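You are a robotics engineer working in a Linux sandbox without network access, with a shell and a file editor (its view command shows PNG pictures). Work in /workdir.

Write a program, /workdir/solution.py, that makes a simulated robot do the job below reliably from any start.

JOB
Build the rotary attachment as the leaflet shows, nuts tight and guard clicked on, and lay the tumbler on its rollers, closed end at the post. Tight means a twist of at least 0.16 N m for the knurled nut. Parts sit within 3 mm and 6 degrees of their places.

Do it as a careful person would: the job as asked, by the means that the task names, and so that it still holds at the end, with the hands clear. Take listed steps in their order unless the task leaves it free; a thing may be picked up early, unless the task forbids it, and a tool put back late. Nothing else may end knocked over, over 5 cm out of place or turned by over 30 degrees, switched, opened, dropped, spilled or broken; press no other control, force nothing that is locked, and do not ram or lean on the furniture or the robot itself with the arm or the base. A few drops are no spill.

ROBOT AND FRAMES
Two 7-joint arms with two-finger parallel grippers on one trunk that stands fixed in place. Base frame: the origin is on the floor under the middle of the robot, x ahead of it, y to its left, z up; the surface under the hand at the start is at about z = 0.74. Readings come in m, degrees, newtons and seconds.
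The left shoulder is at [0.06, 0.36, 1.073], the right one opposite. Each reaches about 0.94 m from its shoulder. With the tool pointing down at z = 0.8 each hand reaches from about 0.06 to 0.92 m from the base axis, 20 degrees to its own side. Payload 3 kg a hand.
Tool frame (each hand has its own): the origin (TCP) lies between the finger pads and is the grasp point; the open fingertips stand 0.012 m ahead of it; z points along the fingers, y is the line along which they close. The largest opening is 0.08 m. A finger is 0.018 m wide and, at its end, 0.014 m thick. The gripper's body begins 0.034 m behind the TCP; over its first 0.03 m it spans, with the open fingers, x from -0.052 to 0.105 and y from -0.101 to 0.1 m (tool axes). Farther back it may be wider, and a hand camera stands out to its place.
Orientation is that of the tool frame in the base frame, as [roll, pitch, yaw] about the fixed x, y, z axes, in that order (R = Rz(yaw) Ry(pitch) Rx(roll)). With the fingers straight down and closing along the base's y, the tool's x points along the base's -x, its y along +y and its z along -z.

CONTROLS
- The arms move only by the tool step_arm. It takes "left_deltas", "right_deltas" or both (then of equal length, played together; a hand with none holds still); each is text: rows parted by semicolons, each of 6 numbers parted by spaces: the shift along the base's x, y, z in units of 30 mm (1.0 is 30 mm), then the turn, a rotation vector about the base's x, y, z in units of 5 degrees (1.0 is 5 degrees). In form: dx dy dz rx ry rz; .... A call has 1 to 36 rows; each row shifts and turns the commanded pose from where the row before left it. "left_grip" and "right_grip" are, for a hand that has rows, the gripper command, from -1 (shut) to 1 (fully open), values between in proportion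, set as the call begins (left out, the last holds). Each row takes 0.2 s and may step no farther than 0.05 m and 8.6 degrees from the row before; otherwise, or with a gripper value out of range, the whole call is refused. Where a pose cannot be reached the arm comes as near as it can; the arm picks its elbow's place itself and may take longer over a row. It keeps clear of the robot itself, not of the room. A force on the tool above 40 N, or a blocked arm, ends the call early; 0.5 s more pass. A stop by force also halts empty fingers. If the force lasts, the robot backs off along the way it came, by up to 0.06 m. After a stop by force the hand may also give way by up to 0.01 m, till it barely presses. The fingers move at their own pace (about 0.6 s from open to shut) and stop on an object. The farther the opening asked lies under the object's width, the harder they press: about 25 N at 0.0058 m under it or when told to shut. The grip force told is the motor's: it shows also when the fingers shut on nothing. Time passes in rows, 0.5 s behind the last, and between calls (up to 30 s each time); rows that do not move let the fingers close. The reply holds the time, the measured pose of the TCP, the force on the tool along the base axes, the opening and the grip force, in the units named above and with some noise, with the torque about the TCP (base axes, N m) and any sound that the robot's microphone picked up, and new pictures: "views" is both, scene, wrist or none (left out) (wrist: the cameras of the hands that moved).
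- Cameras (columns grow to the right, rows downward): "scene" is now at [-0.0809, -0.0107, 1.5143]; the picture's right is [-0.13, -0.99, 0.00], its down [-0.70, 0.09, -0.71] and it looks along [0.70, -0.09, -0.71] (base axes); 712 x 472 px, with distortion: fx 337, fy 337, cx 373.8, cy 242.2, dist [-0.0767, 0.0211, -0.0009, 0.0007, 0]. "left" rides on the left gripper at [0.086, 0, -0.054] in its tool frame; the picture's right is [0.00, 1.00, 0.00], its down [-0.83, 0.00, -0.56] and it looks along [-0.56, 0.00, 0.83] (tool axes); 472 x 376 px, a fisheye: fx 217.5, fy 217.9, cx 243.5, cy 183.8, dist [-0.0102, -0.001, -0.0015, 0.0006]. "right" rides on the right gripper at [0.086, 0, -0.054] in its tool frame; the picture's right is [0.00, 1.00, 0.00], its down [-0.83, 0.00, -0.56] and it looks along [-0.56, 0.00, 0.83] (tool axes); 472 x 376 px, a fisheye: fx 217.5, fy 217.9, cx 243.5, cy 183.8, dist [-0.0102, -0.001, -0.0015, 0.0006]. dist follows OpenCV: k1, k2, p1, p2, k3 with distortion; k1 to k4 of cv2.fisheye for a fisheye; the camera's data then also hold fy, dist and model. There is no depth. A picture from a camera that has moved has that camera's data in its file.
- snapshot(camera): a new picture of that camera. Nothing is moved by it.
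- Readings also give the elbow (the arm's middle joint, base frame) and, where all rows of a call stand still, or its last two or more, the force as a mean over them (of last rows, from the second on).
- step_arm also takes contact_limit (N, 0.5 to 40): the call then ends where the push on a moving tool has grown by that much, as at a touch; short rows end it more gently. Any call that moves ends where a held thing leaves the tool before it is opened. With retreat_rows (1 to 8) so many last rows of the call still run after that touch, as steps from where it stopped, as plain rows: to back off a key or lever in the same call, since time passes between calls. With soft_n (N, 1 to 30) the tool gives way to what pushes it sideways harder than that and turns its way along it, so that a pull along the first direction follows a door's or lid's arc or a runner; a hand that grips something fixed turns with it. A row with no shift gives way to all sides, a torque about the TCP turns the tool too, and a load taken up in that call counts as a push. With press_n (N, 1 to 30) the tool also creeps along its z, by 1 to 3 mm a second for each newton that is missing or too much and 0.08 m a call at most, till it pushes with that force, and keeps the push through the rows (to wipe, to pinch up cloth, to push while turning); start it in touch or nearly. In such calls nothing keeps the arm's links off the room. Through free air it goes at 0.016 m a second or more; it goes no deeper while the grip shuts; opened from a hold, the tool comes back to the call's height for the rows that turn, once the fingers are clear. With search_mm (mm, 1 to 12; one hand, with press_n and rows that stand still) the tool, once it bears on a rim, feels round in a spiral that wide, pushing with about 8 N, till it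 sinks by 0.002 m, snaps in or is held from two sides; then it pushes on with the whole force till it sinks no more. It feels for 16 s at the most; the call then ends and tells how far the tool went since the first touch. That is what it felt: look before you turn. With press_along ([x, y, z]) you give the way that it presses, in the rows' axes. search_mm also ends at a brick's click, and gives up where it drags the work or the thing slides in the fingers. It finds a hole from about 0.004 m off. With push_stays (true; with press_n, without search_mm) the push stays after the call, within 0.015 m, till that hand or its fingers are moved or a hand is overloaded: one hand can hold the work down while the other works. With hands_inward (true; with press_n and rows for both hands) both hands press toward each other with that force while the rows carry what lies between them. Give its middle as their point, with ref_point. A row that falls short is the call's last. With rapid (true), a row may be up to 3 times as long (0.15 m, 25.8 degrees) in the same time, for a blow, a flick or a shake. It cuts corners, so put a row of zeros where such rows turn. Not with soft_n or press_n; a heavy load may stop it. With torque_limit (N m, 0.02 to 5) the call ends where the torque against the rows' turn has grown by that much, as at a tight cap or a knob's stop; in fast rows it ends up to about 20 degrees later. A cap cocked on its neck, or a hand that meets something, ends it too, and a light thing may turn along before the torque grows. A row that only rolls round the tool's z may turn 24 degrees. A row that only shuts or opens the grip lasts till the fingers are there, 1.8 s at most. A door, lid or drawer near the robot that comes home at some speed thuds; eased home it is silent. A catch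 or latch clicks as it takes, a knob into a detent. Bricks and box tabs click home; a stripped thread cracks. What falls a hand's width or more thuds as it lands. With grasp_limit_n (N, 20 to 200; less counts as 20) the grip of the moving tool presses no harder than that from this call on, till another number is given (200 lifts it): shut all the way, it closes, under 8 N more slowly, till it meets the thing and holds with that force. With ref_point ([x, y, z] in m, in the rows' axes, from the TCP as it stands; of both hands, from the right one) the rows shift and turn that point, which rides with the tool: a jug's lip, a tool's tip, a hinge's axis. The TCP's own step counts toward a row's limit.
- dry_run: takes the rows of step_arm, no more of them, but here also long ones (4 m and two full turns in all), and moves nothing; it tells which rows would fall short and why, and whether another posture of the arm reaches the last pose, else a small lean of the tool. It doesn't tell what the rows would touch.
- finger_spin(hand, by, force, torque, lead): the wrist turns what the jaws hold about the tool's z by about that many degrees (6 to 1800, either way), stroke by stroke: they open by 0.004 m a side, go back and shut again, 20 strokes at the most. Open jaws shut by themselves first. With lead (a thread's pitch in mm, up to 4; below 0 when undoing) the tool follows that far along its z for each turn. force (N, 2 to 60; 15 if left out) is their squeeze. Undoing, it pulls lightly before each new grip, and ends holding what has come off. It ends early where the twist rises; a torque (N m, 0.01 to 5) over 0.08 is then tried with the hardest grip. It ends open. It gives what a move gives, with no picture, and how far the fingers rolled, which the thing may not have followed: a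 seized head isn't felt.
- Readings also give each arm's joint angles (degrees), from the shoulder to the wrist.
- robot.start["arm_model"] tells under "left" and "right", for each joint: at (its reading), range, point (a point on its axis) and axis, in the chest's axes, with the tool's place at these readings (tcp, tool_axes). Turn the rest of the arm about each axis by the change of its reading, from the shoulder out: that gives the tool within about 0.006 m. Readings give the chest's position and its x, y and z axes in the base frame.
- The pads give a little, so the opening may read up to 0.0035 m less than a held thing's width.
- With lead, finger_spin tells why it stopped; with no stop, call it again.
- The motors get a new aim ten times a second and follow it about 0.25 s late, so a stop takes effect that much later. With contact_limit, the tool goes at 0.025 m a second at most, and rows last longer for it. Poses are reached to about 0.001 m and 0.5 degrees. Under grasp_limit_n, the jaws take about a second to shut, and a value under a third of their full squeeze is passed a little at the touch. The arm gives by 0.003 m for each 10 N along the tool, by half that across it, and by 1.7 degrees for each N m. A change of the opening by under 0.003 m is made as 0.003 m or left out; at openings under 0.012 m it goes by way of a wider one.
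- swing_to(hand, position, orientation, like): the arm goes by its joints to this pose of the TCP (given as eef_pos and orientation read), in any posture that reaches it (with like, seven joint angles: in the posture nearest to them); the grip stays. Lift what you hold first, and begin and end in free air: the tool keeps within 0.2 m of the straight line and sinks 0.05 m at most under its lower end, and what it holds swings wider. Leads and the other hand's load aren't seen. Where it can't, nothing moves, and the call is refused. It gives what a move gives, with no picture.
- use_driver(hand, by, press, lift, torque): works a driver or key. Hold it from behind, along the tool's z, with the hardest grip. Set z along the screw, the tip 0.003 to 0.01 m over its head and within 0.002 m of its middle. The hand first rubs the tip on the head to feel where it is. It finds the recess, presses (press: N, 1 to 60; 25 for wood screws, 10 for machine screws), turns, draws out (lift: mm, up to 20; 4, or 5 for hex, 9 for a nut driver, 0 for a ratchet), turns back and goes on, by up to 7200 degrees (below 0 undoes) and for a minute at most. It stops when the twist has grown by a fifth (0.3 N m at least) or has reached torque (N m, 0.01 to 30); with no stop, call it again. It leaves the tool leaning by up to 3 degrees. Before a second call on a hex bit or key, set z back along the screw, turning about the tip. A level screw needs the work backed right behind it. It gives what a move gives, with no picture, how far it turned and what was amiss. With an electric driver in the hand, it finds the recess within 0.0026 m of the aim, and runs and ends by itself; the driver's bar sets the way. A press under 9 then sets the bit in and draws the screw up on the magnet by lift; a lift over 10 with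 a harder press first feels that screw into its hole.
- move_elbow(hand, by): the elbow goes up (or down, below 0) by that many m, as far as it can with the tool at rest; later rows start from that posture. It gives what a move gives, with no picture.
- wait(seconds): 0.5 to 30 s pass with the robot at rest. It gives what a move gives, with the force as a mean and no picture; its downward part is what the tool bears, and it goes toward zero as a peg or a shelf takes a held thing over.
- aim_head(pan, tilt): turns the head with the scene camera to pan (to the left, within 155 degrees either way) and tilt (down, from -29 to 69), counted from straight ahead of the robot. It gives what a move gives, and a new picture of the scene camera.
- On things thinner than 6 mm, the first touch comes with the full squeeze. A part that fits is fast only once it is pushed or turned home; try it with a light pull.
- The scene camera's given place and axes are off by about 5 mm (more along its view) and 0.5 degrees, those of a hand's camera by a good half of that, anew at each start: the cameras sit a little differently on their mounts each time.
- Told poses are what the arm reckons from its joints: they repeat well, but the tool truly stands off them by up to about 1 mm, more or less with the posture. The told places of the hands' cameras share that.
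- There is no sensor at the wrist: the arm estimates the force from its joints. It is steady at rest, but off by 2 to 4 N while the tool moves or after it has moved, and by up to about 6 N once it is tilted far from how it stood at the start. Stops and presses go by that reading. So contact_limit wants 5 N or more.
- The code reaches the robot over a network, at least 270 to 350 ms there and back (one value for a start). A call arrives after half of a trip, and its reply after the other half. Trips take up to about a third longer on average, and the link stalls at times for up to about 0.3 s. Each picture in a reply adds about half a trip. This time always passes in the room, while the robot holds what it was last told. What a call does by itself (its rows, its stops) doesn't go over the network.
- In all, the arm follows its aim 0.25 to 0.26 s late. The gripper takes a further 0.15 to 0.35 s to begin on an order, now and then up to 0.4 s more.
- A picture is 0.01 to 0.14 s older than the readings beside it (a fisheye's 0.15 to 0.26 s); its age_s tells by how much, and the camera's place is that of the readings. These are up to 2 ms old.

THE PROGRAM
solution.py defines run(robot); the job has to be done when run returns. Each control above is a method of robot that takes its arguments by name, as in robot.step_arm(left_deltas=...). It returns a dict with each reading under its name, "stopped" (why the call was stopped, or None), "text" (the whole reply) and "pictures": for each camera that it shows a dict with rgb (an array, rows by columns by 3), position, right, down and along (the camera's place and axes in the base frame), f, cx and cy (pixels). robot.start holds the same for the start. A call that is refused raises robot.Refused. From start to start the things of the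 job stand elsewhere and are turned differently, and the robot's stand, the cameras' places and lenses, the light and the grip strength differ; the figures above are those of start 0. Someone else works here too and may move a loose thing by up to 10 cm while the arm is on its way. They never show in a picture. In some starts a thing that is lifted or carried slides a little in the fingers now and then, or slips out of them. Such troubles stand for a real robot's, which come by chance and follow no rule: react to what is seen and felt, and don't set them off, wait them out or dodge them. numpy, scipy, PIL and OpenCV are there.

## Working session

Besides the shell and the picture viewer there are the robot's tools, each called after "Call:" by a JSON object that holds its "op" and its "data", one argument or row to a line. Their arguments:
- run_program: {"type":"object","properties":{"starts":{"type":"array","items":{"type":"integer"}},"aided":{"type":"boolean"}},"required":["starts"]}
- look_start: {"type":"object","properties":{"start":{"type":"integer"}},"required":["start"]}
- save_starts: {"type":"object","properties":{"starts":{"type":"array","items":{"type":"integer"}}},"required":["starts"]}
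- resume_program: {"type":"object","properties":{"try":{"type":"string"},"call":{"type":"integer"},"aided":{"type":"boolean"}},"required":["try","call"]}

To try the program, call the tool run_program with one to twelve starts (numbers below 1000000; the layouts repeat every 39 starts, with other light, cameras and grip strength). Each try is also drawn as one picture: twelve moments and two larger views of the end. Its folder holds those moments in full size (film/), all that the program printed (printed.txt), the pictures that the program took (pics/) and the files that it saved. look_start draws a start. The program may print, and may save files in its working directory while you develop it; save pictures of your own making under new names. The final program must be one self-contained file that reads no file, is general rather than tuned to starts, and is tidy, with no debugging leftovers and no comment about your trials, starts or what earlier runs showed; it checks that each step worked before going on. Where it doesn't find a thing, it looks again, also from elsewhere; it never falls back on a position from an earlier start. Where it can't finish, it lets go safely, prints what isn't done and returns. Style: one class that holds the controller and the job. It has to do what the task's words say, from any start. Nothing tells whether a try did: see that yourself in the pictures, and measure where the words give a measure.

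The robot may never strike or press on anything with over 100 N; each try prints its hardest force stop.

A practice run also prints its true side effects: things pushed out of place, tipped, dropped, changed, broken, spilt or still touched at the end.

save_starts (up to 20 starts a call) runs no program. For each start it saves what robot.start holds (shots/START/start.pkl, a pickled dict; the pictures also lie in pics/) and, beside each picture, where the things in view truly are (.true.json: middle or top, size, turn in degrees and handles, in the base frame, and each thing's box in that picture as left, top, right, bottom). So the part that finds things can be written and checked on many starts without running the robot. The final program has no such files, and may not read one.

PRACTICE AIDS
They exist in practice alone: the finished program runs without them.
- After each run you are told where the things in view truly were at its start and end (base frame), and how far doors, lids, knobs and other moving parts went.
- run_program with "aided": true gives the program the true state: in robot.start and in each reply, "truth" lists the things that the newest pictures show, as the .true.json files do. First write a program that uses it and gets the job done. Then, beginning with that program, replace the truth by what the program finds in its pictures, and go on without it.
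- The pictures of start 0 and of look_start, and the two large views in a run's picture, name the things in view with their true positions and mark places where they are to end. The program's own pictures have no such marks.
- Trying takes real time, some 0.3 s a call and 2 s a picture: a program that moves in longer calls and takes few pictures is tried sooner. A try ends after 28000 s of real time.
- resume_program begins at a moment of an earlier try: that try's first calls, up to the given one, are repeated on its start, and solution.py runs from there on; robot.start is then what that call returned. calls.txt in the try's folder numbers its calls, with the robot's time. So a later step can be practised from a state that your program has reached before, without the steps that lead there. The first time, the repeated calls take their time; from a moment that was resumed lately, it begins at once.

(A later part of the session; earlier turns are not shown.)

```bash
cd /workdir && ls && wc -l parts/*.py && cat build.sh
```

```text
build.sh
dev
parts
pics
runs
shots
solution.py
src
start0
   199 parts/a_geom.py
   138 parts/b_parts.py
   429 parts/c_vision.py
   511 parts/d_plan.py
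   616 parts/e_job.py
   340 parts/f_job.py
  2233 total
#!/bin/sh
# ./build.sh            -> dev/sol.py (with dev layer)
# ./build.sh go [extra] -> also solution.py with dev layer (+ extra line);  ./build.sh final -> clean solution.py
cd /workdir && cat parts/[a-y]_*.py dev/z_dev.py > dev/sol.py
if [ "$1" = "go" ]; then cp dev/sol.py solution.py; echo "$2" >> solution.py; fi
if [ "$1" = "final" ]; then cat parts/[a-y]_*.py > solution.py; fi
Run 018 (aided 1,7,8,15,16,37): 1,16 ok. Found: neighbour's grey parts beyond yellow tape missed by carve; nut stroke pivot drift drags base; sight_base fallback weak; tumbler q low (mirror/table edges); false 5deg slide on end-on block; far blocks need rough grasps; rollers in 37 need closing tilt. dev/v9.py = height map picture, v10.py stroke misses
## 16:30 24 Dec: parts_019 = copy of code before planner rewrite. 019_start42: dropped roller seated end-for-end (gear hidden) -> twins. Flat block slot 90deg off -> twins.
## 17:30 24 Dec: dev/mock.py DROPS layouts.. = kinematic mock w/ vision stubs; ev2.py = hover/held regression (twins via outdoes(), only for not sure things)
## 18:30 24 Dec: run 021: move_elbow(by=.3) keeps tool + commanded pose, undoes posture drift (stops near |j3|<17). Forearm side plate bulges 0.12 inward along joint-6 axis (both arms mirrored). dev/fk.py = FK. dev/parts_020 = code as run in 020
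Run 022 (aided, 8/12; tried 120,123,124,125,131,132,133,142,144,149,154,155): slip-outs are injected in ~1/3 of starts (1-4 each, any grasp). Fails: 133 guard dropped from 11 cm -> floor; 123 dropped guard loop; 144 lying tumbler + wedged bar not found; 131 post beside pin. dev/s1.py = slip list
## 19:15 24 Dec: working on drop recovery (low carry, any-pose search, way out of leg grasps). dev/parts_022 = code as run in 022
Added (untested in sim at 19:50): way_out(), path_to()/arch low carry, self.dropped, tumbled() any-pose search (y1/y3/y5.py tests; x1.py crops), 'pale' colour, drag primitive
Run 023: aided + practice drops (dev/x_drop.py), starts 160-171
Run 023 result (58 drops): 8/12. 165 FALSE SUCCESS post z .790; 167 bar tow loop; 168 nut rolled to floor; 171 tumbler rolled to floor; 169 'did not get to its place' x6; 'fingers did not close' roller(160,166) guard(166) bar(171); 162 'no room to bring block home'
```

```bash
cd /workdir && cat parts/f_job.py
```

```text
    # Handling

    def take(self, leg):
        """Looks at a thing from just above and grips it. Tells False if it lay otherwise than the leg needs."""
        hand, thing, kind = leg.hand, leg.thing, leg.thing.kind
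        grip, width, tool = leg.grip, leg.width, leg.tools[0]
        opening = min(width + leg.ground.spare, 0.08)
        expected = thing.pose = tool @ inverse(grip)
        way = way_out(tool, opening, kind, thing.pose)
        hover = max(HOVER, carry(thing.pose, kind.skin)[:, 2].max() + 0.008 - lowest(tool[None], opening)[0])
        self.travel(hand, shifted(tool, hover * way), opening, look=True)
        if not self.confirm(thing, [self.view(hand)]):
            return False
        tools = np.array([shifted(thing.pose @ grip, lift * way) for lift in (0, MM, 2 * MM)])
        roomy = np.isfinite(rate(hand, tools, opening, tight(leg.ground)))
        if not (roomy.any() and np.all(np.less(mismatch(kind, expected, thing.pose), (0.01, 15)))):
            return False
        tool = tools[roomy.argmax()]
        grip = inverse(thing.pose) @ tool
        self.home_in(hand, shifted(tool, (hover - 0.02) * way))
        if not self.move(hand, tool, 0.007, contact_limit=9) and self.tool(hand)[2, 3] > tool[2, 3] + 2 * MM:
            raise RuntimeError(f'the fingers met something on the way down to the {kind.name}')
        self.grip(hand, 0)
        slack = (inverse(self.tool(hand)) @ tool)[:3, 3] * [1, 0, 1]
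        if leg.rough and self.opening(hand) > EMPTY:
            width, square = self.opening(hand), squared(kind, grip, self.opening(hand))
            grip = grip if square is None else square
        if not width - 3.5 * MM < self.opening(hand) < width + 2 * MM:
            raise RuntimeError(f'the fingers did not close on the {kind.name} as they should')
        thing.in_hand = thing.taken = shifted(inverse(grip), slack)
        thing.width, thing.home, thing.square = width, thing.pose, not leg.rough
        up = upward(tool) @ tool[:3, :3]
        thing.axes, self.held = np.array([np.cross(Y, up), Y, up]).T, thing
        return True

    def let_go(self, hand):
        """Opens the fingers a little and draws them up, for a look at what they held."""
        thing, self.held = self.held, None
        self.grip(hand, min(self.opening(hand) + PUT_SPARE + 0.5 * MM, 0.08))
        tool = self.aims[hand]
        way = way_out(tool, self.opening(hand), thing.kind, tool @ thing.in_hand) if thing else upward(tool)
        clear = shifted(tool, BACK_OFF * way)
        above = shifted(clear, (HOVER - BACK_OFF) * upward(tool))
        if not self.play(hand, blend(hand, tool, clear, 0.02) + blend(hand, clear, above, 0.02), look=True):
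            raise RuntimeError(f'the {hand} hand was stopped as it let go: {self.reply["stopped"]}')
        return self.view(hand)

    def put_away(self, hand, stops):
        """Sets the held thing down on the best of some stopovers or, if it is not held fit for them, anywhere else."""
        thing, ground, near = self.held, self.ground(), distance_from(np.array([0.68, 0.1 * HANDS[hand]]))
        anywhere = [(spots, 50 + 5 * rank + near(np.array(spots)[:, :3, 3])) for rank, up in enumerate(thing.kind.rests)
                    if (spots := free_spots(thing.kind, up, ground, self.desk, near))]
        ways, opening = [], thing.width + PUT_SPARE
        for (spots, rests), (risk, margins) in itertools.product(stops + anywhere, ((0, ground), (4, tight(ground)))):
            costs, tools = holds(hand, thing.kind, spots, inverse(thing.in_hand)[None], np.array([opening]), 0, margins, ease=True)
            costs = costs[:, 0] + rests
            for row in np.argsort(costs)[:min(6, np.isfinite(costs).sum())]:
                tool = tools[row, 0]
                clear = shifted(tool, BACK_OFF * way_out(tool, opening, thing.kind, tool @ thing.in_hand))
                cost = costs[row] + risk + min(crowding(clear[None], opening, margins)[0], 60)
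                ways.append(Record(cost=cost, tool=tool, spot=spots[row]))
        way = cheapest(ways)
        if np.isinf(way.cost):
            raise RuntimeError(f'there is no place to put the {thing.kind.name} down')
        self.travel(hand, shifted(way.tool, 0.015 * Z))
        self.move(hand, shifted(way.tool, -0.5 * MM * Z), 0.005, contact_limit=6)
        square = thing.square and mismatch(thing.kind, way.tool @ thing.in_hand, way.spot)[1] < 3
        thing.pose, thing.sure = way.spot, thing.sure and square
        view = self.let_go(hand)
        self.confirm(thing, [view] if square else None)

    def shift(self, leg):
        """Moves a thing to a spot on the table."""
        if self.take(leg):
            self.put_away(leg.hand, leg.stops)

    def drag(self, thing):
        """Slides a thing that cannot be gripped where it lies toward open ground."""
        self.confirm(thing)
        way = self.tow(thing) if any(other is thing for other in self.things) else cheapest(())
        if np.isfinite(way.cost):
            self.travel(way.hand, shifted(way.tool, 0.03 * Z), 0)
            self.grip(way.hand, 0)
            self.move(way.hand, shifted(way.tool, -0.008 * Z), 0.004, contact_limit=6)
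            start = self.aims[way.hand]
            self.move(way.hand, shifted(start, way.shift), 0.006, contact_limit=16)
            thing.pose, thing.sure = shifted(thing.pose, (self.aims[way.hand] - start)[:3, 3]), False
            self.let_go(way.hand)
            self.confirm(thing)

    def insert(self, leg):
        """Carries the held thing over its place, lines it up by sight and lowers it there."""
        hand, thing, kind, ground = leg.hand, self.held, self.held.kind, leg.ground
        opening = thing.width + PUT_SPARE
        tool = hold(hand, kind, leg.target, inverse(thing.in_hand), opening, ground)
        if tool is None:
            raise RuntimeError(f'the {kind.name} cannot go to its place as it is held')
        seat = inverse(self.base.pose) @ tool @ thing.in_hand
        entry = shifted(seat, kind.entry)
        points = carry(self.base.pose @ entry, kind.skin)
        high, gate = 8 * MM - headroom(ground.near, points), 3 * MM - headroom(ground.close, points)

        def aim(place, lift):
            return shifted(self.base.pose @ place @ inverse(thing.in_hand), lift * Z)

        def check_room():
            if np.isinf(rate(hand, aim(seat, MM)[None], opening, tight(terrain(self.others(thing), None), 1.4))[0]):
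                raise RuntimeError(f'the hand has no room to bring the {kind.name} home as it is held')

        top = max(carry(other.pose, other.kind.skin)[:, 2].max() for other in [self.base, *self.seated()])
        for first in (max(high, top + 8 * MM - points[:, 2].min()), high):
            for lift in (first, high, high, high):
                self.travel(hand, aim(entry, lift), look=True)
                self.sight_held(self.view(hand))
                stayed = self.track_base(hand)
                check_room()
                if stayed and mismatch(kind, thing.pose, shifted(self.base.pose @ entry, high * Z))[0] < 6 * MM:
                    break
            else:
                raise RuntimeError(f'the {kind.name} cannot be lined up with its place')
            self.home_in(hand, aim(entry, high - 2 * MM), aim(entry, gate))
            if kind is TUMBLER:
                self.move(hand, aim(seat, gate), 0.004, contact_limit=6)
            if self.lower(hand, aim(entry if kind is NUT else seat, -0.5 * MM)[2, 3]):
                return seat
            self.move(hand, lifted(self.tool(hand), aim(entry, high)[2, 3]), 0.02)
        raise RuntimeError(f'the {kind.name} does not go in')

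    def lower(self, hand, height):
        """Lowers the held thing till the tool is at a height. Tells whether it can be let go there.

        Held up on a pin's tip, it is rubbed round till it drops on. A block that binds halfway down its
        long pin slides home by itself.
        """
        for tried, radius in enumerate((2.5, 3.5, 2.5, 4.5, None)):
            self.move(hand, lifted(self.aims[hand], height), 0.007, contact_limit=7)
            short = self.tool(hand)[2, 3] - height
            if short < 2.5 * MM or radius is None or self.held.kind is TUMBLER:
                return short < 3.5 * MM
            if self.held.kind is BLOCK and tried and 15 * MM < short < 33 * MM:
                return True
            self.note(f'the {self.held.kind.name} is held up {short / MM:.0f} mm above its place')
            start, times = self.aims[hand], np.linspace(0, 1, 23)
            swirl = radius * np.minimum(1, np.minimum(1.6 * times, 8 - 8 * times)) * np.exp(17j * times)
            depths = np.minimum(2.5 + 3.5 * times, short / MM + 1)
            rub = [shifted(start, np.array([side.real, side.imag, -depth]) * MM) for side, depth in zip(swirl, depths)]
            self.play(hand, rub, contact_limit=30)
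            self.play(hand, [frame(self.tool(hand)[:3, 3], start[:3, :3])])

    def sits(self, thing, seat, views, within):
        """Whether the views show a thing in its seat; its pose is brought up to date either way."""
        thing.pose = self.base.pose @ seat
        self.sight_base(views)
        seen = Record(kind=thing.kind, pose=self.base.pose @ seat)
        fit([seen], views, self.others(thing), [ON_PINS], (10, 6, 4, 2.5, 1.5))
        distance, turn = mismatch(thing.kind, seen.pose, self.base.pose @ seat)
        thing.pose, thing.quality, thing.off = seen.pose, seen.quality, distance
        return seen.quality > 0.85 * CONVINCING and distance < within and turn < 5

    def check(self, thing, seat, view):
        """Whether a thing sits in its seat, by the view at hand or else by a look from two sides."""
        return self.sits(thing, seat, [view], 2.5 * MM) or self.sits(thing, seat, self.look_around(thing), 3.5 * MM)

    def recover(self):
        """Brings the working hand back to being empty and clear after a step went wrong."""
        hand, fallen = self.working, self.dropped
        if self.held:
            self.put_away(hand, [([self.held.home], np.array([53]))])
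        elif hand:
            self.let_go(hand)
        if fallen:
            self.things, self.dropped = self.others(fallen), None
            self.take_stock()
            if self.missing(fallen.kind):
                self.hunt(fallen.kind, self.unexplained(middle(fallen)))

    # The leaflet's steps

    def persist(self, step, patience):
        """Repeats a step until it tells that it is done, recovering from so many setbacks. Tells whether it got done."""
        self.setbacks = 0
        for attempt in range(patience + 10):
            self.unrest = self.setbacks + max(0, attempt - 4) / 2
            try:
                if self.troubled:
                    self.recover()
                    self.troubled = False
                if step():
                    return True
            except (RuntimeError, ValueError) as trouble:
                self.note(trouble)
                self.setbacks, self.troubled = self.setbacks + 1, True
                if self.setbacks > patience:
                    break
        return False

    def mount(self, kind, seat):
        """Does one leg of bringing a loose thing of a kind into a seat. Tells whether it now sits there."""
        leg = self.plan(kind, self.base.pose @ shifted(seat, kind.entry * (kind is NUT)))
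        if np.isinf(leg.cost) or (leg.ground.slack and self.setbacks in (5, 7)):
            stuck = self.strays() or self.loose(kind)
            self.drag(leg.thing if np.isfinite(leg.cost) else stuck[self.setbacks % len(stuck)])
            raise RuntimeError(f'no hand had room for the {kind.name}')
        if leg.stops:
            self.shift(leg)
        elif self.take(leg):
            thing, leg.target, self.heard = self.held, self.base.pose @ seat, ''
            place = self.insert(leg)
            if self.check(thing, shifted(place, kind.entry * (kind is NUT)), self.let_go(leg.hand)):
                thing.seat, thing.pose = place, self.base.pose @ place
                thing.fast, thing.thread = kind is not NUT and kind is not GUARD, kind.entry[2]
                return True
            self.note(f'the {kind.name} does not sit in its place')
            self.confirm(thing)
        return False

    def twist(self, stroke, squeeze, degrees, step, **options):
        """Grips the nut, turns it clockwise, lets go and turns the hand back. Tells whether the turn was made in full."""
        hand, nut = stroke.hand, stroke.thing
        start = shifted(nut.pose @ stroke.grip, nut.thread * Z)
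        quick = 22 if start[2, 2] < -0.99 else 11

        def after(turn):
            return shifted(turned(start, rot(Z, -turn), nut.pose[:3, 3]), -min(nut.thread, turn / 360 * NUT_PITCH) * Z)

        if np.linalg.norm(start[:3, 3] - self.aims[hand][:3, 3]) > 0.5 * MM:
            self.home_in(hand, start)
        self.grip(hand, squeeze)
        if not 0.019 < self.opening(hand) < 0.0245:
            raise RuntimeError('the fingers did not close on the nut as they should')
        turns = np.linspace(0, degrees, math.ceil(degrees / min(step, quick)) + 2)[1:]
        free = self.play(hand, map(after, turns), rapid=step > 8, **options)
        if self.opening(hand) < 0.019:
            raise RuntimeError('the fingers slid off the nut')
        self.grip(hand, NUT_OPEN)
        made = degrees / 2 - math.degrees(rotvec(self.aims[hand][:3, :3] @ after(degrees / 2)[:3, :3].T)[2])
        made = float(np.clip(made, 0, degrees))
        sunk = min(nut.thread, made / 360 * NUT_PITCH)
        way_back = [shifted(turned(start, rot(Z, -turn), nut.pose[:3, 3]), -sunk * Z)
                    for turn in np.linspace(made, 0, math.ceil(made / quick) + 2)[1:]]
        nut.thread -= sunk
        if not self.play(hand, way_back, look=True, rapid=True):
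            raise RuntimeError(f'the {hand} hand was stopped over the nut: {self.reply["stopped"]}')
        if not self.sight_base([self.view(hand)], search=False):
            raise RuntimeError('the base has moved under the hand')
        return free

    def tighten(self, nut):
        """Runs a nut down its stud, pulls it up with the hardest grip and tries whether it resists the twist asked for."""
        stroke = self.clear_plan(lambda ground: self.stroke(nut, ground(nut)), NUT)
        if np.isinf(stroke.cost):
            raise RuntimeError('no hand has room to turn the nut')
        if stroke.thing is not nut:
            self.shift(stroke)
            return False
        hand, sweep, was = stroke.hand, stroke.sweep, nut.pose
        self.travel(hand, shifted(nut.pose @ stroke.grip, 0.04 * Z), NUT_OPEN, look=True)
        if not self.track_base(hand) or mismatch(NUT, was, nut.pose)[0] > 8 * MM:
            return False
        start = shifted(nut.pose @ stroke.grip, nut.thread * Z)
        self.home_in(hand, shifted(start, 0.02 * Z))
        if not self.move(hand, start, 0.005, contact_limit=9) and self.tool(hand)[2, 3] > start[2, 3] + 2 * MM:
            raise RuntimeError('the fingers met something on the way down to the nut')
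        for _ in range(math.ceil(10 * 360 / sweep)):
            if nut.thread - sweep / 360 * NUT_PITCH > 0.4 * MM:
                self.twist(stroke, NUT_SOFT, sweep, 22)
            elif not self.twist(stroke, 0, sweep, 11, torque_limit=1.2 * NUT_TWIST):
                break
        for _ in range(4):
            for _ in range(math.ceil(100 / sweep)):
                self.twist(stroke, 0, min(sweep, 100), 8)
            if resists := not self.twist(stroke, 0, min(sweep, 50), 4, torque_limit=1.2 * NUT_TWIST):
                break
        if not self.check(nut, nut.seat, self.let_go(hand)):
            raise RuntimeError('the nut is not down on its bar')
        if not resists:
            raise RuntimeError('the nut does not come tight')
        return True

    def click(self, guard):
        """Presses the guard down with shut fingers until it is heard to take."""
        tools = touching([carry(guard.pose, np.array([across, 0, 52]) * MM) for across in (0, 3, -3, 6, -6)], (0, 10, 20, 30))
        costs = lean_of(tools) / 20 + np.repeat([0, 0.3, 0.3, 0.6, 0.6], len(tools) // 5) + self.unrest * self.chance.random(len(tools))
        costs = {hand: rate(hand, tools, 0, self.ground(guard)) + costs + 0.3 * (hand != self.working) for hand in HANDS}
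        hand = min(HANDS, key=lambda hand: costs[hand].min())
        if np.isinf(costs[hand].min()):
            raise RuntimeError('no hand can press the guard')
        tool = shifted(tools[costs[hand].argmin()], 6 * MM * Z)
        self.travel(hand, shifted(tool, 0.01 * Z), 0)
        self.grip(hand, 0)
        self.home_in(hand, tool)
        self.move(hand, shifted(tool, -(0.022 + 0.004 * self.setbacks) * Z), 0.002, contact_limit=23 + 3 * self.setbacks)
        self.move(hand, shifted(self.tool(hand), HOVER * Z), 0.02)
        self.play(hand, [self.aims[hand]], 0.05, look=True)
        if not self.check(guard, guard.seat, self.view(hand)):
            raise RuntimeError('the guard is not in its place')
        if 'snap' not in self.heard and 'click' not in self.heard:
            raise RuntimeError('the guard did not click')
        return True

    def occupant(self, kind, seat):
        return next((thing for thing in self.seated(kind) if mismatch(kind, thing.seat, seat)[0] < 5 * MM), None)

    def build(self):
        """Goes through the leaflet's steps, as far as they can be done."""
        if self.strangers is None and not self.persist(self.survey, 2):
            return
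        for kind in ORDER:
            self.persist(lambda: self.round_up(kind), 0)
        for kind in ORDER:
            for seat in sorted(kind.seats, key=lambda seat: (seat[0, 3] > 0, -(self.base.pose @ seat)[0, 3])):
                if not self.occupant(kind, seat) and not self.persist(lambda: self.mount(kind, seat), 10):
                    return
                thing, fasten = self.occupant(kind, seat), self.tighten if kind is NUT else self.click
                thing.fast = thing.fast or self.persist(lambda: fasten(thing), 3)
                self.note(f'{kind.name}: ' + ('done' if thing.fast else 'in place, but not fast'))

    def withdraw(self):
        """Takes the working hand out of the way."""
        if self.working:
            self.park(self.working)
        return True

    def report(self):
        """Prints what is not done."""
        left = [f'{kind.name} not {"in place" if thing is None else "fast"}' for kind in ORDER for seat in kind.seats
                if (thing := self.occupant(kind, seat)) is None or not thing.fast]
        self.note('Not done: ' + ', '.join(left) if left else 'The attachment is built and the tumbler lies on its rollers.')

    def work(self):
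        try:
            self.build()
        finally:
            self.troubled = self.troubled or self.held is not None or any(map(self.anchored, HANDS))
            self.persist(self.withdraw, 2)
            self.report()


def run(robot):
    RotaryBuilder(robot).work()
```

```bash
cd /workdir && cat parts/e_job.py | head -330
```

```text
# ----------------------------------------------------------------------------------------- the job

CAMERA_ON_TOOL = np.array([0.086, 0, -0.054]), unit([-0.56, 0, 0.83])
STAYING = (3 * MM, 3 * MM, 0.5 * MM, 0.0015, 0.0015, 0.03)
ON_PINS = (1 * MM, 1 * MM, 3 * MM, 0.04, 0.04, 0.03)
HOVER = 55 * MM
EMPTY = 6 * MM
NUT_PITCH = 1 * MM
NUT_OPEN, NUT_SOFT = 31 * MM, 19.5 * MM
NUT_TWIST = 0.16


class RotaryBuilder:
    """Drives the two arms through the leaflet's steps. A step that goes wrong raises RuntimeError."""

    def __init__(self, robot):
        self.robot = robot
        self.reply = robot.start
        self.cameras = {}
        self.aims = {hand: self.tool(hand) for hand in HANDS}
        self.things = []
        self.base = None
        self.desk = self.table_top = None
        self.strangers = None
        self.working = None
        self.held = self.dropped = None
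        self.heard = ''
        self.setbacks = self.unrest = 0
        self.troubled = False
        self.chance = np.random.default_rng(0)

    def note(self, text):
        print(f'{self.reply["clock"]:6.1f} s  {text}')

    # Moving

    def tool(self, hand):
        turn = Rotation.from_euler('xyz', self.reply[f'{hand}_orientation'], degrees=True)
        return frame(self.reply[f'{hand}_eef_pos'], turn.as_matrix())

    def opening(self, hand):
        return self.reply[f'{hand}_width']

    def anchored(self, hand):
        """Whether the fingers squeeze something that they do not carry."""
        return self.held is None and self.opening(hand) > 0.01 and self.reply[f'{hand}_gripper_force'] > 3

    def play(self, hand, poses, opening=None, look=False, **options):
        """Steps a hand through poses, a row each. Tells whether it got through without a stop."""
        poses = list(poses)
        poses += poses[-1:] * look
        if opening is not None:
            options[f'{hand}_grip'] = float(np.clip(opening / 0.04 - 1, -1, 1))
        for first in range(0, len(poses), 36):
            path = [self.aims[hand]] + poses[first:first + 36]
            rows = [np.r_[(b[:3, 3] - a[:3, 3]) / 0.03, np.degrees(rotvec(b[:3, :3] @ a[:3, :3].T)) / 5]
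                    for a, b in zip(path, path[1:])]
            options[f'{hand}_deltas'] = ';'.join(' '.join(f'{v:.4f}' for v in row) for row in rows)
            if look and first + 36 >= len(poses):
                options['views'] = 'wrist'
            try:
                self.reply = self.robot.step_arm(**options)
            except self.robot.Refused as refusal:
                raise RuntimeError(f'a move was refused: {refusal}')
            self.heard += str(self.reply.get('heard') or '')
            self.follow(hand, path, 'contact_limit' in options)
            if self.held:
                self.held.pose = self.tool(hand) @ self.held.in_hand
                if self.opening(hand) < EMPTY or 'left the tool' in (self.reply['stopped'] or ''):
                    self.held, self.dropped = None, self.held
                    raise RuntimeError(f'the {self.dropped.kind.name} slipped out of the fingers')
            if self.reply['stopped']:
                return False
        return True

    def follow(self, hand, path, touching):
        """Keeps track of the commanded pose. The tool misses it by a little each time; a clear miss in free air means that it has drifted."""
        tool, aim = self.tool(hand), path[-1]
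        miss = tool[:3, 3] - aim[:3, 3]
        if "row's line" in self.reply['text']:
            way = unit(aim[:3, 3] - path[0][:3, 3])
            self.aims[hand] = shifted(aim, way * (miss @ way))
        elif self.reply['stopped'] or 'measured one' in self.reply['text'] or np.linalg.norm(miss) > 0.012:
            self.aims[hand] = tool
        elif np.allclose(path[0], aim) or self.anchored(hand) or (touching and np.linalg.norm(miss) > 1.2 * MM):
            self.aims[hand] = aim
        else:
            turn = cv2.Rodrigues(0.25 * rotvec(tool[:3, :3] @ aim[:3, :3].T))[0]
            self.aims[hand] = frame(tool[:3, 3] - 0.75 * np.clip(miss, -0.9 * MM, 0.9 * MM), turn @ aim[:3, :3])

    def move(self, hand, pose, pace=0.045, **options):
        return self.play(hand, blend(hand, self.aims[hand], pose, pace), **options)

    def grip(self, hand, opening, rows=1):
        self.play(hand, [self.aims[hand]] * rows, opening)

    def home_in(self, hand, *poses):
        """Moves slowly through some poses nearby."""
        stops = [self.aims[hand], *poses]
        if not self.play(hand, [pose for a, b in zip(stops, stops[1:]) for pose in blend(hand, a, b, 0.02)]):
            raise RuntimeError(f'the {hand} hand was stopped: {self.reply["stopped"]}')

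    def others(self, *excepted):
        return [thing for thing in self.things if all(thing is not other for other in excepted)]

    def ground(self, *without):
        return terrain(self.others(self.held, *without), self.strangers)

    def path_to(self, hand, goal, opening):
        """Rows that lead up, over everything on the way, and down to a pose.

        A load is carried gently and low, so that a fall does little harm, yet high enough for it to fall clear of the fingers.
        """
        start, load = self.aims[hand], self.held
        if np.linalg.norm(goal[:2, 3] - start[:2, 3]) < 6 * MM and np.linalg.norm(rotvec(goal[:3, :3] @ start[:3, :3].T)) < 0.1:
            return blend(hand, start, goal)
        track, ground = np.array([start] + blend(hand, start, goal, 0.024 if load else 0.012)), self.ground()
        tips, body = hand_points(round(opening / MM))
        points = np.vstack([tips, body] + ([carry(load.in_hand, load.kind.skin)] if load else []))
        room = np.minimum(headroom(ground.clear, spread_over(track, points)) - 15 * MM,
                          headroom(ground.far, posture(hand, track)[0]) - WRIST_RADIUS)
        if load:
            tall = np.ptp(spread_over(track @ load.in_hand, load.kind.skin)[..., 2], axis=1)
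            needs = track[:, 2, 3] - np.minimum(room, lowest(track, opening) - TABLE - tall - 5 * MM)
            needs[[0, -1]] = np.maximum(needs[[0, -1]], track[[0, -1], 2, 3])
            rows = list(map(lifted, track, arch(needs)))
            return blend(hand, start, rows[0], 0.03) + rows[1:] + blend(hand, rows[-1], goal, 0.03)
        level = (track[:, 2, 3] - room).max() if room.min() < 0 else 0
        corners = [start, *(lifted(pose, level) for pose in (start, goal) if pose[2, 3] < level), goal]
        return [pose for a, b in zip(corners, corners[1:]) for pose in blend(hand, a, b)]

    def travel(self, hand, goal, opening=None, look=False):
        """Takes a hand to a pose, after the other one has made way."""
        if self.working not in (None, hand):
            self.park(self.working)
        self.working = hand
        path = self.path_to(hand, goal, max(self.opening(hand), opening or 0))
        if not self.play(hand, path, opening, look):
            raise RuntimeError(f'the {hand} hand was stopped on its way: {self.reply["stopped"]}')
        if np.linalg.norm(self.tool(hand)[:3, 3] - goal[:3, 3]) > 0.01:
            raise RuntimeError(f'the {hand} hand did not get to its place')
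        if self.raise_elbow(hand):
            self.play(hand, [goal], look=look)

    def raise_elbow(self, hand):
        """Brings the elbow back up if it has swung aside, as it does bit by bit when the wrist turns. Tells whether it had."""
        if abs(self.reply[f'{hand}_joint angles'][2]) < 24:
            return False
        try:
            self.reply = self.robot.move_elbow(hand=hand, by=0.3)
        except self.robot.Refused:
            return False
        return True

    def rise(self):
        """Takes the working hand straight up, above anything that may stand about unseen."""
        hand = self.working
        if hand and self.aims[hand][2, 3] < TABLE + 0.15:
            self.travel(hand, lifted(self.aims[hand], TABLE + 0.16))

    def park(self, hand):
        self.working = hand
        self.travel(hand, frame((0.42, 0.45 * HANDS[hand], 1.0), pointing(0, 0)))
        self.working = None

    # Looking

    def view(self, hand):
        """The newest picture of a hand's camera."""
        if hand not in (self.reply.get('pictures') or {}):
            self.reply = {**self.reply, **self.robot.snapshot(camera=hand)}
        picture, tool = self.reply['pictures'][hand], self.tool(hand)
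        return view_of(picture, self.cameras.setdefault(hand, camera_of(picture, tool)), tool, self.opening(hand))

    def look_at(self, hand, point, yaw, distance=0.28):
        """A view of a point, from as near to the asked side as the arm allows; None if it allows none."""
        tools, costs = [], []
        for turn, lean, away in itertools.product(range(-90, 91, 15), (-15, 0, 15), (1, 1.2, 1.5)):
            R = pointing(yaw + turn, lean)
            tools.append(frame(point - R @ (CAMERA_ON_TOOL[0] + away * distance * CAMERA_ON_TOOL[1]), R))
            costs.append(abs(turn) / 25 + 6 * (away - 1))
        tools = np.array(tools)
        tools[:, 2, 3] = np.maximum(tools[:, 2, 3], TABLE + (0.09 if self.strangers is not None else 0.17))
        costs = costs + rate(hand, np.array([shifted(tool, -0.025 * Z) for tool in tools]), 0.08, self.ground())
        if not np.isfinite(costs.min()):
            return None
        self.travel(hand, tools[costs.argmin()], None if self.held else 0.08, look=True)
        return self.view(hand)

    def recognise(self, thing, views):
        """Fits a loose thing to views, in its look-alike poses too. Tells whether they show it; if not, it keeps its pose."""
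        others = self.others(thing)
        fits = [thing_of(thing.kind, thing.pose @ twin) for twin in [np.eye(4)] + thing.kind.twins * (not thing.sure)]
        for guess in fits:
            locate(guess, views, others, NEAR_SPANS)
        best = clearest(guess for guess in fits if guess is fits[0] or outdoes(views, guess, fits[0], others))
        distance, turn = mismatch(thing.kind, thing.pose, best.pose)
        shown = best.quality > CONVINCING * (0.7 if distance < 3 * MM and turn < 5 else 1)
        thing.pose, thing.quality = best.pose if shown else thing.pose, best.quality
        return shown

    def confirm(self, thing, views=None):
        """Brings a loose thing's pose up to date; it is sought anew if it is gone. Tells whether the given views were enough."""
        if views and self.recognise(thing, views):
            return True
        if not ((views := self.look_around(thing)) and self.recognise(thing, views)):
            self.note(f'the {thing.kind.name} is not where it was; looking for it')
            self.things, strangers = self.others(thing), self.strangers
            self.strangers = relief_of([thing], strangers)
            found = self.hunt(thing.kind, middle(thing))
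            self.strangers = cleared(strangers, found)
        return False

    def believable(self, thing, views):
        """Whether a find is well inside two of the views, and not inside some known thing."""
        seen = sum(sample(open_field(view), project(view, middle(thing))) > 0.5 for view in views)
        rivals = [other for other in self.things if other.kind.seats and thing.kind.seats]
        return thing.quality > CONVINCING and seen > 1 and not any(overlap(thing, other) for other in rivals)

    def identify(self, kind, guesses, views, thorough):
        """The thing that the best of some rough guesses leads to in the views."""
        tried = [thing_of(kind, guess) for guess in guesses]
        for thing in tried:
            locate(thing, views, self.things, (10, 6, 4), thorough)
            if thing.quality > 0.6 * CONVINCING:
                locate(thing, views, self.things, (4, 2.5, 1.5), thorough)
        return clearest(tried)

    def seek(self, kind, views, wanted, area=AREA, thorough=False):
        """Up to so many things of a kind that these views show and that are not known yet, best first."""
        def either_way(guess):
            symmetric = abs(guess[2, 2]) > 0.9 and len(kind.turns) > 1
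            return [guess] + [turned(guess, rot(Z, 180), carry(guess, kind.core))] * (not symmetric)

        def keep(thing, up, doubt):
            thing.quality, thing.up = thing.quality - doubt, up
            if self.believable(thing, views) and all(other.quality < thing.quality for other in found if overlap(thing, other)):
                found[:] = [other for other in found if not overlap(thing, other)] + [thing]

        def enough(things):
            return sum(thing.quality > CERTAIN for thing in things) >= wanted

        found = []
        for up in kind.rests:
            for rank, guess in enumerate(itertools.islice(scan(kind, up, views, self.things, area, self.table_top), wanted + 4)):
                best = self.identify(kind, either_way(guess), views, thorough)
                if kind is MOTOR and rank < 3 and best.quality < CERTAIN:
                    yaws = [rot(Z, yaw) for yaw in range(0, 360, 12)]
                    guess = best_coloured(kind, guess, views, self.things, yaws, lattice(32, 32, 0))[0]
                    best = clearest([best, self.identify(kind, either_way(guess), views, thorough)])
                keep(best, up, 0.04 * (up is not kind.rests[0]))
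                if enough(thing for thing in found if thing.up is up):
                    break
            if enough(found) and not (kind.loose or thorough):
                break
        if thorough and not enough(found):
            for rank, guess in zip(range(8), tumbled(kind, views, self.things, area, self.desk, self.table_top, self.chance)):
                guesses = [guess, turned(guess, swing(guess[:3, 2], Z), carry(guess, kind.core))]
                guesses += [pose @ twin for pose in guesses for twin in kind.twins]
                if kind is MOTOR and rank < 2:
                    nearest = sorted(views, key=lambda view: np.linalg.norm(eye_of(view)[:3, 3] - guess[:3, 3]))[:4]
                    turns = Rotation.random(600, self.chance).as_matrix()
                    guesses = best_coloured(kind, guess, nearest, self.things, turns, lattice(8, 8, 8))[:8]
                keep(self.identify(kind, guesses, views, True), None, 0.02)
                if enough(found):
                    break
        return sorted(found, key=lambda thing: -thing.quality)[:wanted]

    def look_around(self, thing):
        """Two near views of a thing, from different sides."""
        point = middle(thing)
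        return [view for yaw in (-45, 45) if (view := self.look_at(self.hand_for(point[1]), point, yaw, 0.18))]

    def hand_for(self, y):
        return 'left' if y > 0.1 or (y > -0.1 and self.working == 'left') else 'right'

    def hunt(self, kind, near):
        """Looks for one more thing of a kind: from several sides around a point, then all over the table."""
        around = np.clip([(near[i] - 0.18, near[i] + 0.18) for i in (0, 1)], *np.transpose(AREA)[..., None])
        rounds = [(around, [(near[0], near[1], yaw) for yaw in (0, 70, -70)])]
        for y in sorted((-0.25, 0.05, 0.35), key=lambda y: abs(y - near[1])):
            rounds.append((AREA, [(x, y, yaw) for x, yaw in ((0.6, 45), (0.85, 0), (0.7, -45))]))
        self.rise()
        for area, stops in rounds:
            views = []
            for x, y, yaw in stops:
                views += filter(None, [self.look_at(self.hand_for(y), np.array([x, y, TABLE]), yaw)])
                for thing in self.seek(kind, views, 2, area, thorough=True) if len(views) > 1 else ():
                    if thing.quality > CERTAIN or yaw < 0:
                        self.things.append(thing)
                        if self.recognise(thing, self.look_around(thing) or views) and thing.quality > CONVINCING:
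                            self.strangers = cleared(self.strangers, thing)
                            return thing
                        self.things.pop()
        raise RuntimeError(f'no {kind.name} was found')

    def unexplained(self, near):
        """The middle of the unknown thing on the desk that is nearest to a point; that point if there is none."""
        _, _, sizes, centres = cv2.connectedComponentsWithStats(((self.strangers > TABLE + 5 * MM) & self.desk).astype(np.uint8))
        places = [np.r_[MAP_CORNER + centre[::-1] * MM, TABLE] for centre in centres[1:][sizes[1:, -1] > 150]]
        return min(places, key=lambda place: np.linalg.norm(place - near), default=near)

    def round_up(self, kind):
        """Looks for a thing of a kind if one is missing. Tells whether all are known."""
        if self.missing(kind):
            self.hunt(kind, self.unexplained(self.base.pose[:3, 3]))
        return not self.missing(kind)

    def survey(self):
        """Finds the base and maps the table around it."""
        views = [self.view(hand) for hand in HANDS]
        further = [(hand, np.array([x, 0.15 * side, TABLE])) for x in (0.75, 0.6, 0.9) for hand, side in HANDS.items()]
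        while not self.find_base(views):
            if not further:
                raise RuntimeError('the base was not found')
            views += filter(None, [self.look_at(*further.pop(0), 0, 0.4)])
        self.map_table(self.tour())
        return True

    def tour(self):
        """Views of the table from all sides of the base."""
        stations = {'right': (((-0.02, -0.30), 0), ((-0.02, -0.12), 80), ((-0.12, -0.12), 40), ((-0.04, -0.05), -15)),
                    'left': (((0.04, 0.30), 0), ((-0.12, 0.30), 20), ((-0.10, 0.10), -85), ((-0.03, 0.08), 0))}
        return [view for hand in sorted(stations, key=lambda hand: hand != self.working) for offset, yaw in stations[hand]
                if (view := self.look_at(hand, self.base.pose[:3, 3] + (*offset, 0), yaw))]

    def find_base(self, views):
        ways = [thing_of(BASE, guess @ frame(turn=rot(Z, flip)))
                for guess in itertools.islice(scan(BASE, Z, views, [], AREA), 1) for flip in (0, 180)]
        for way in ways:
```

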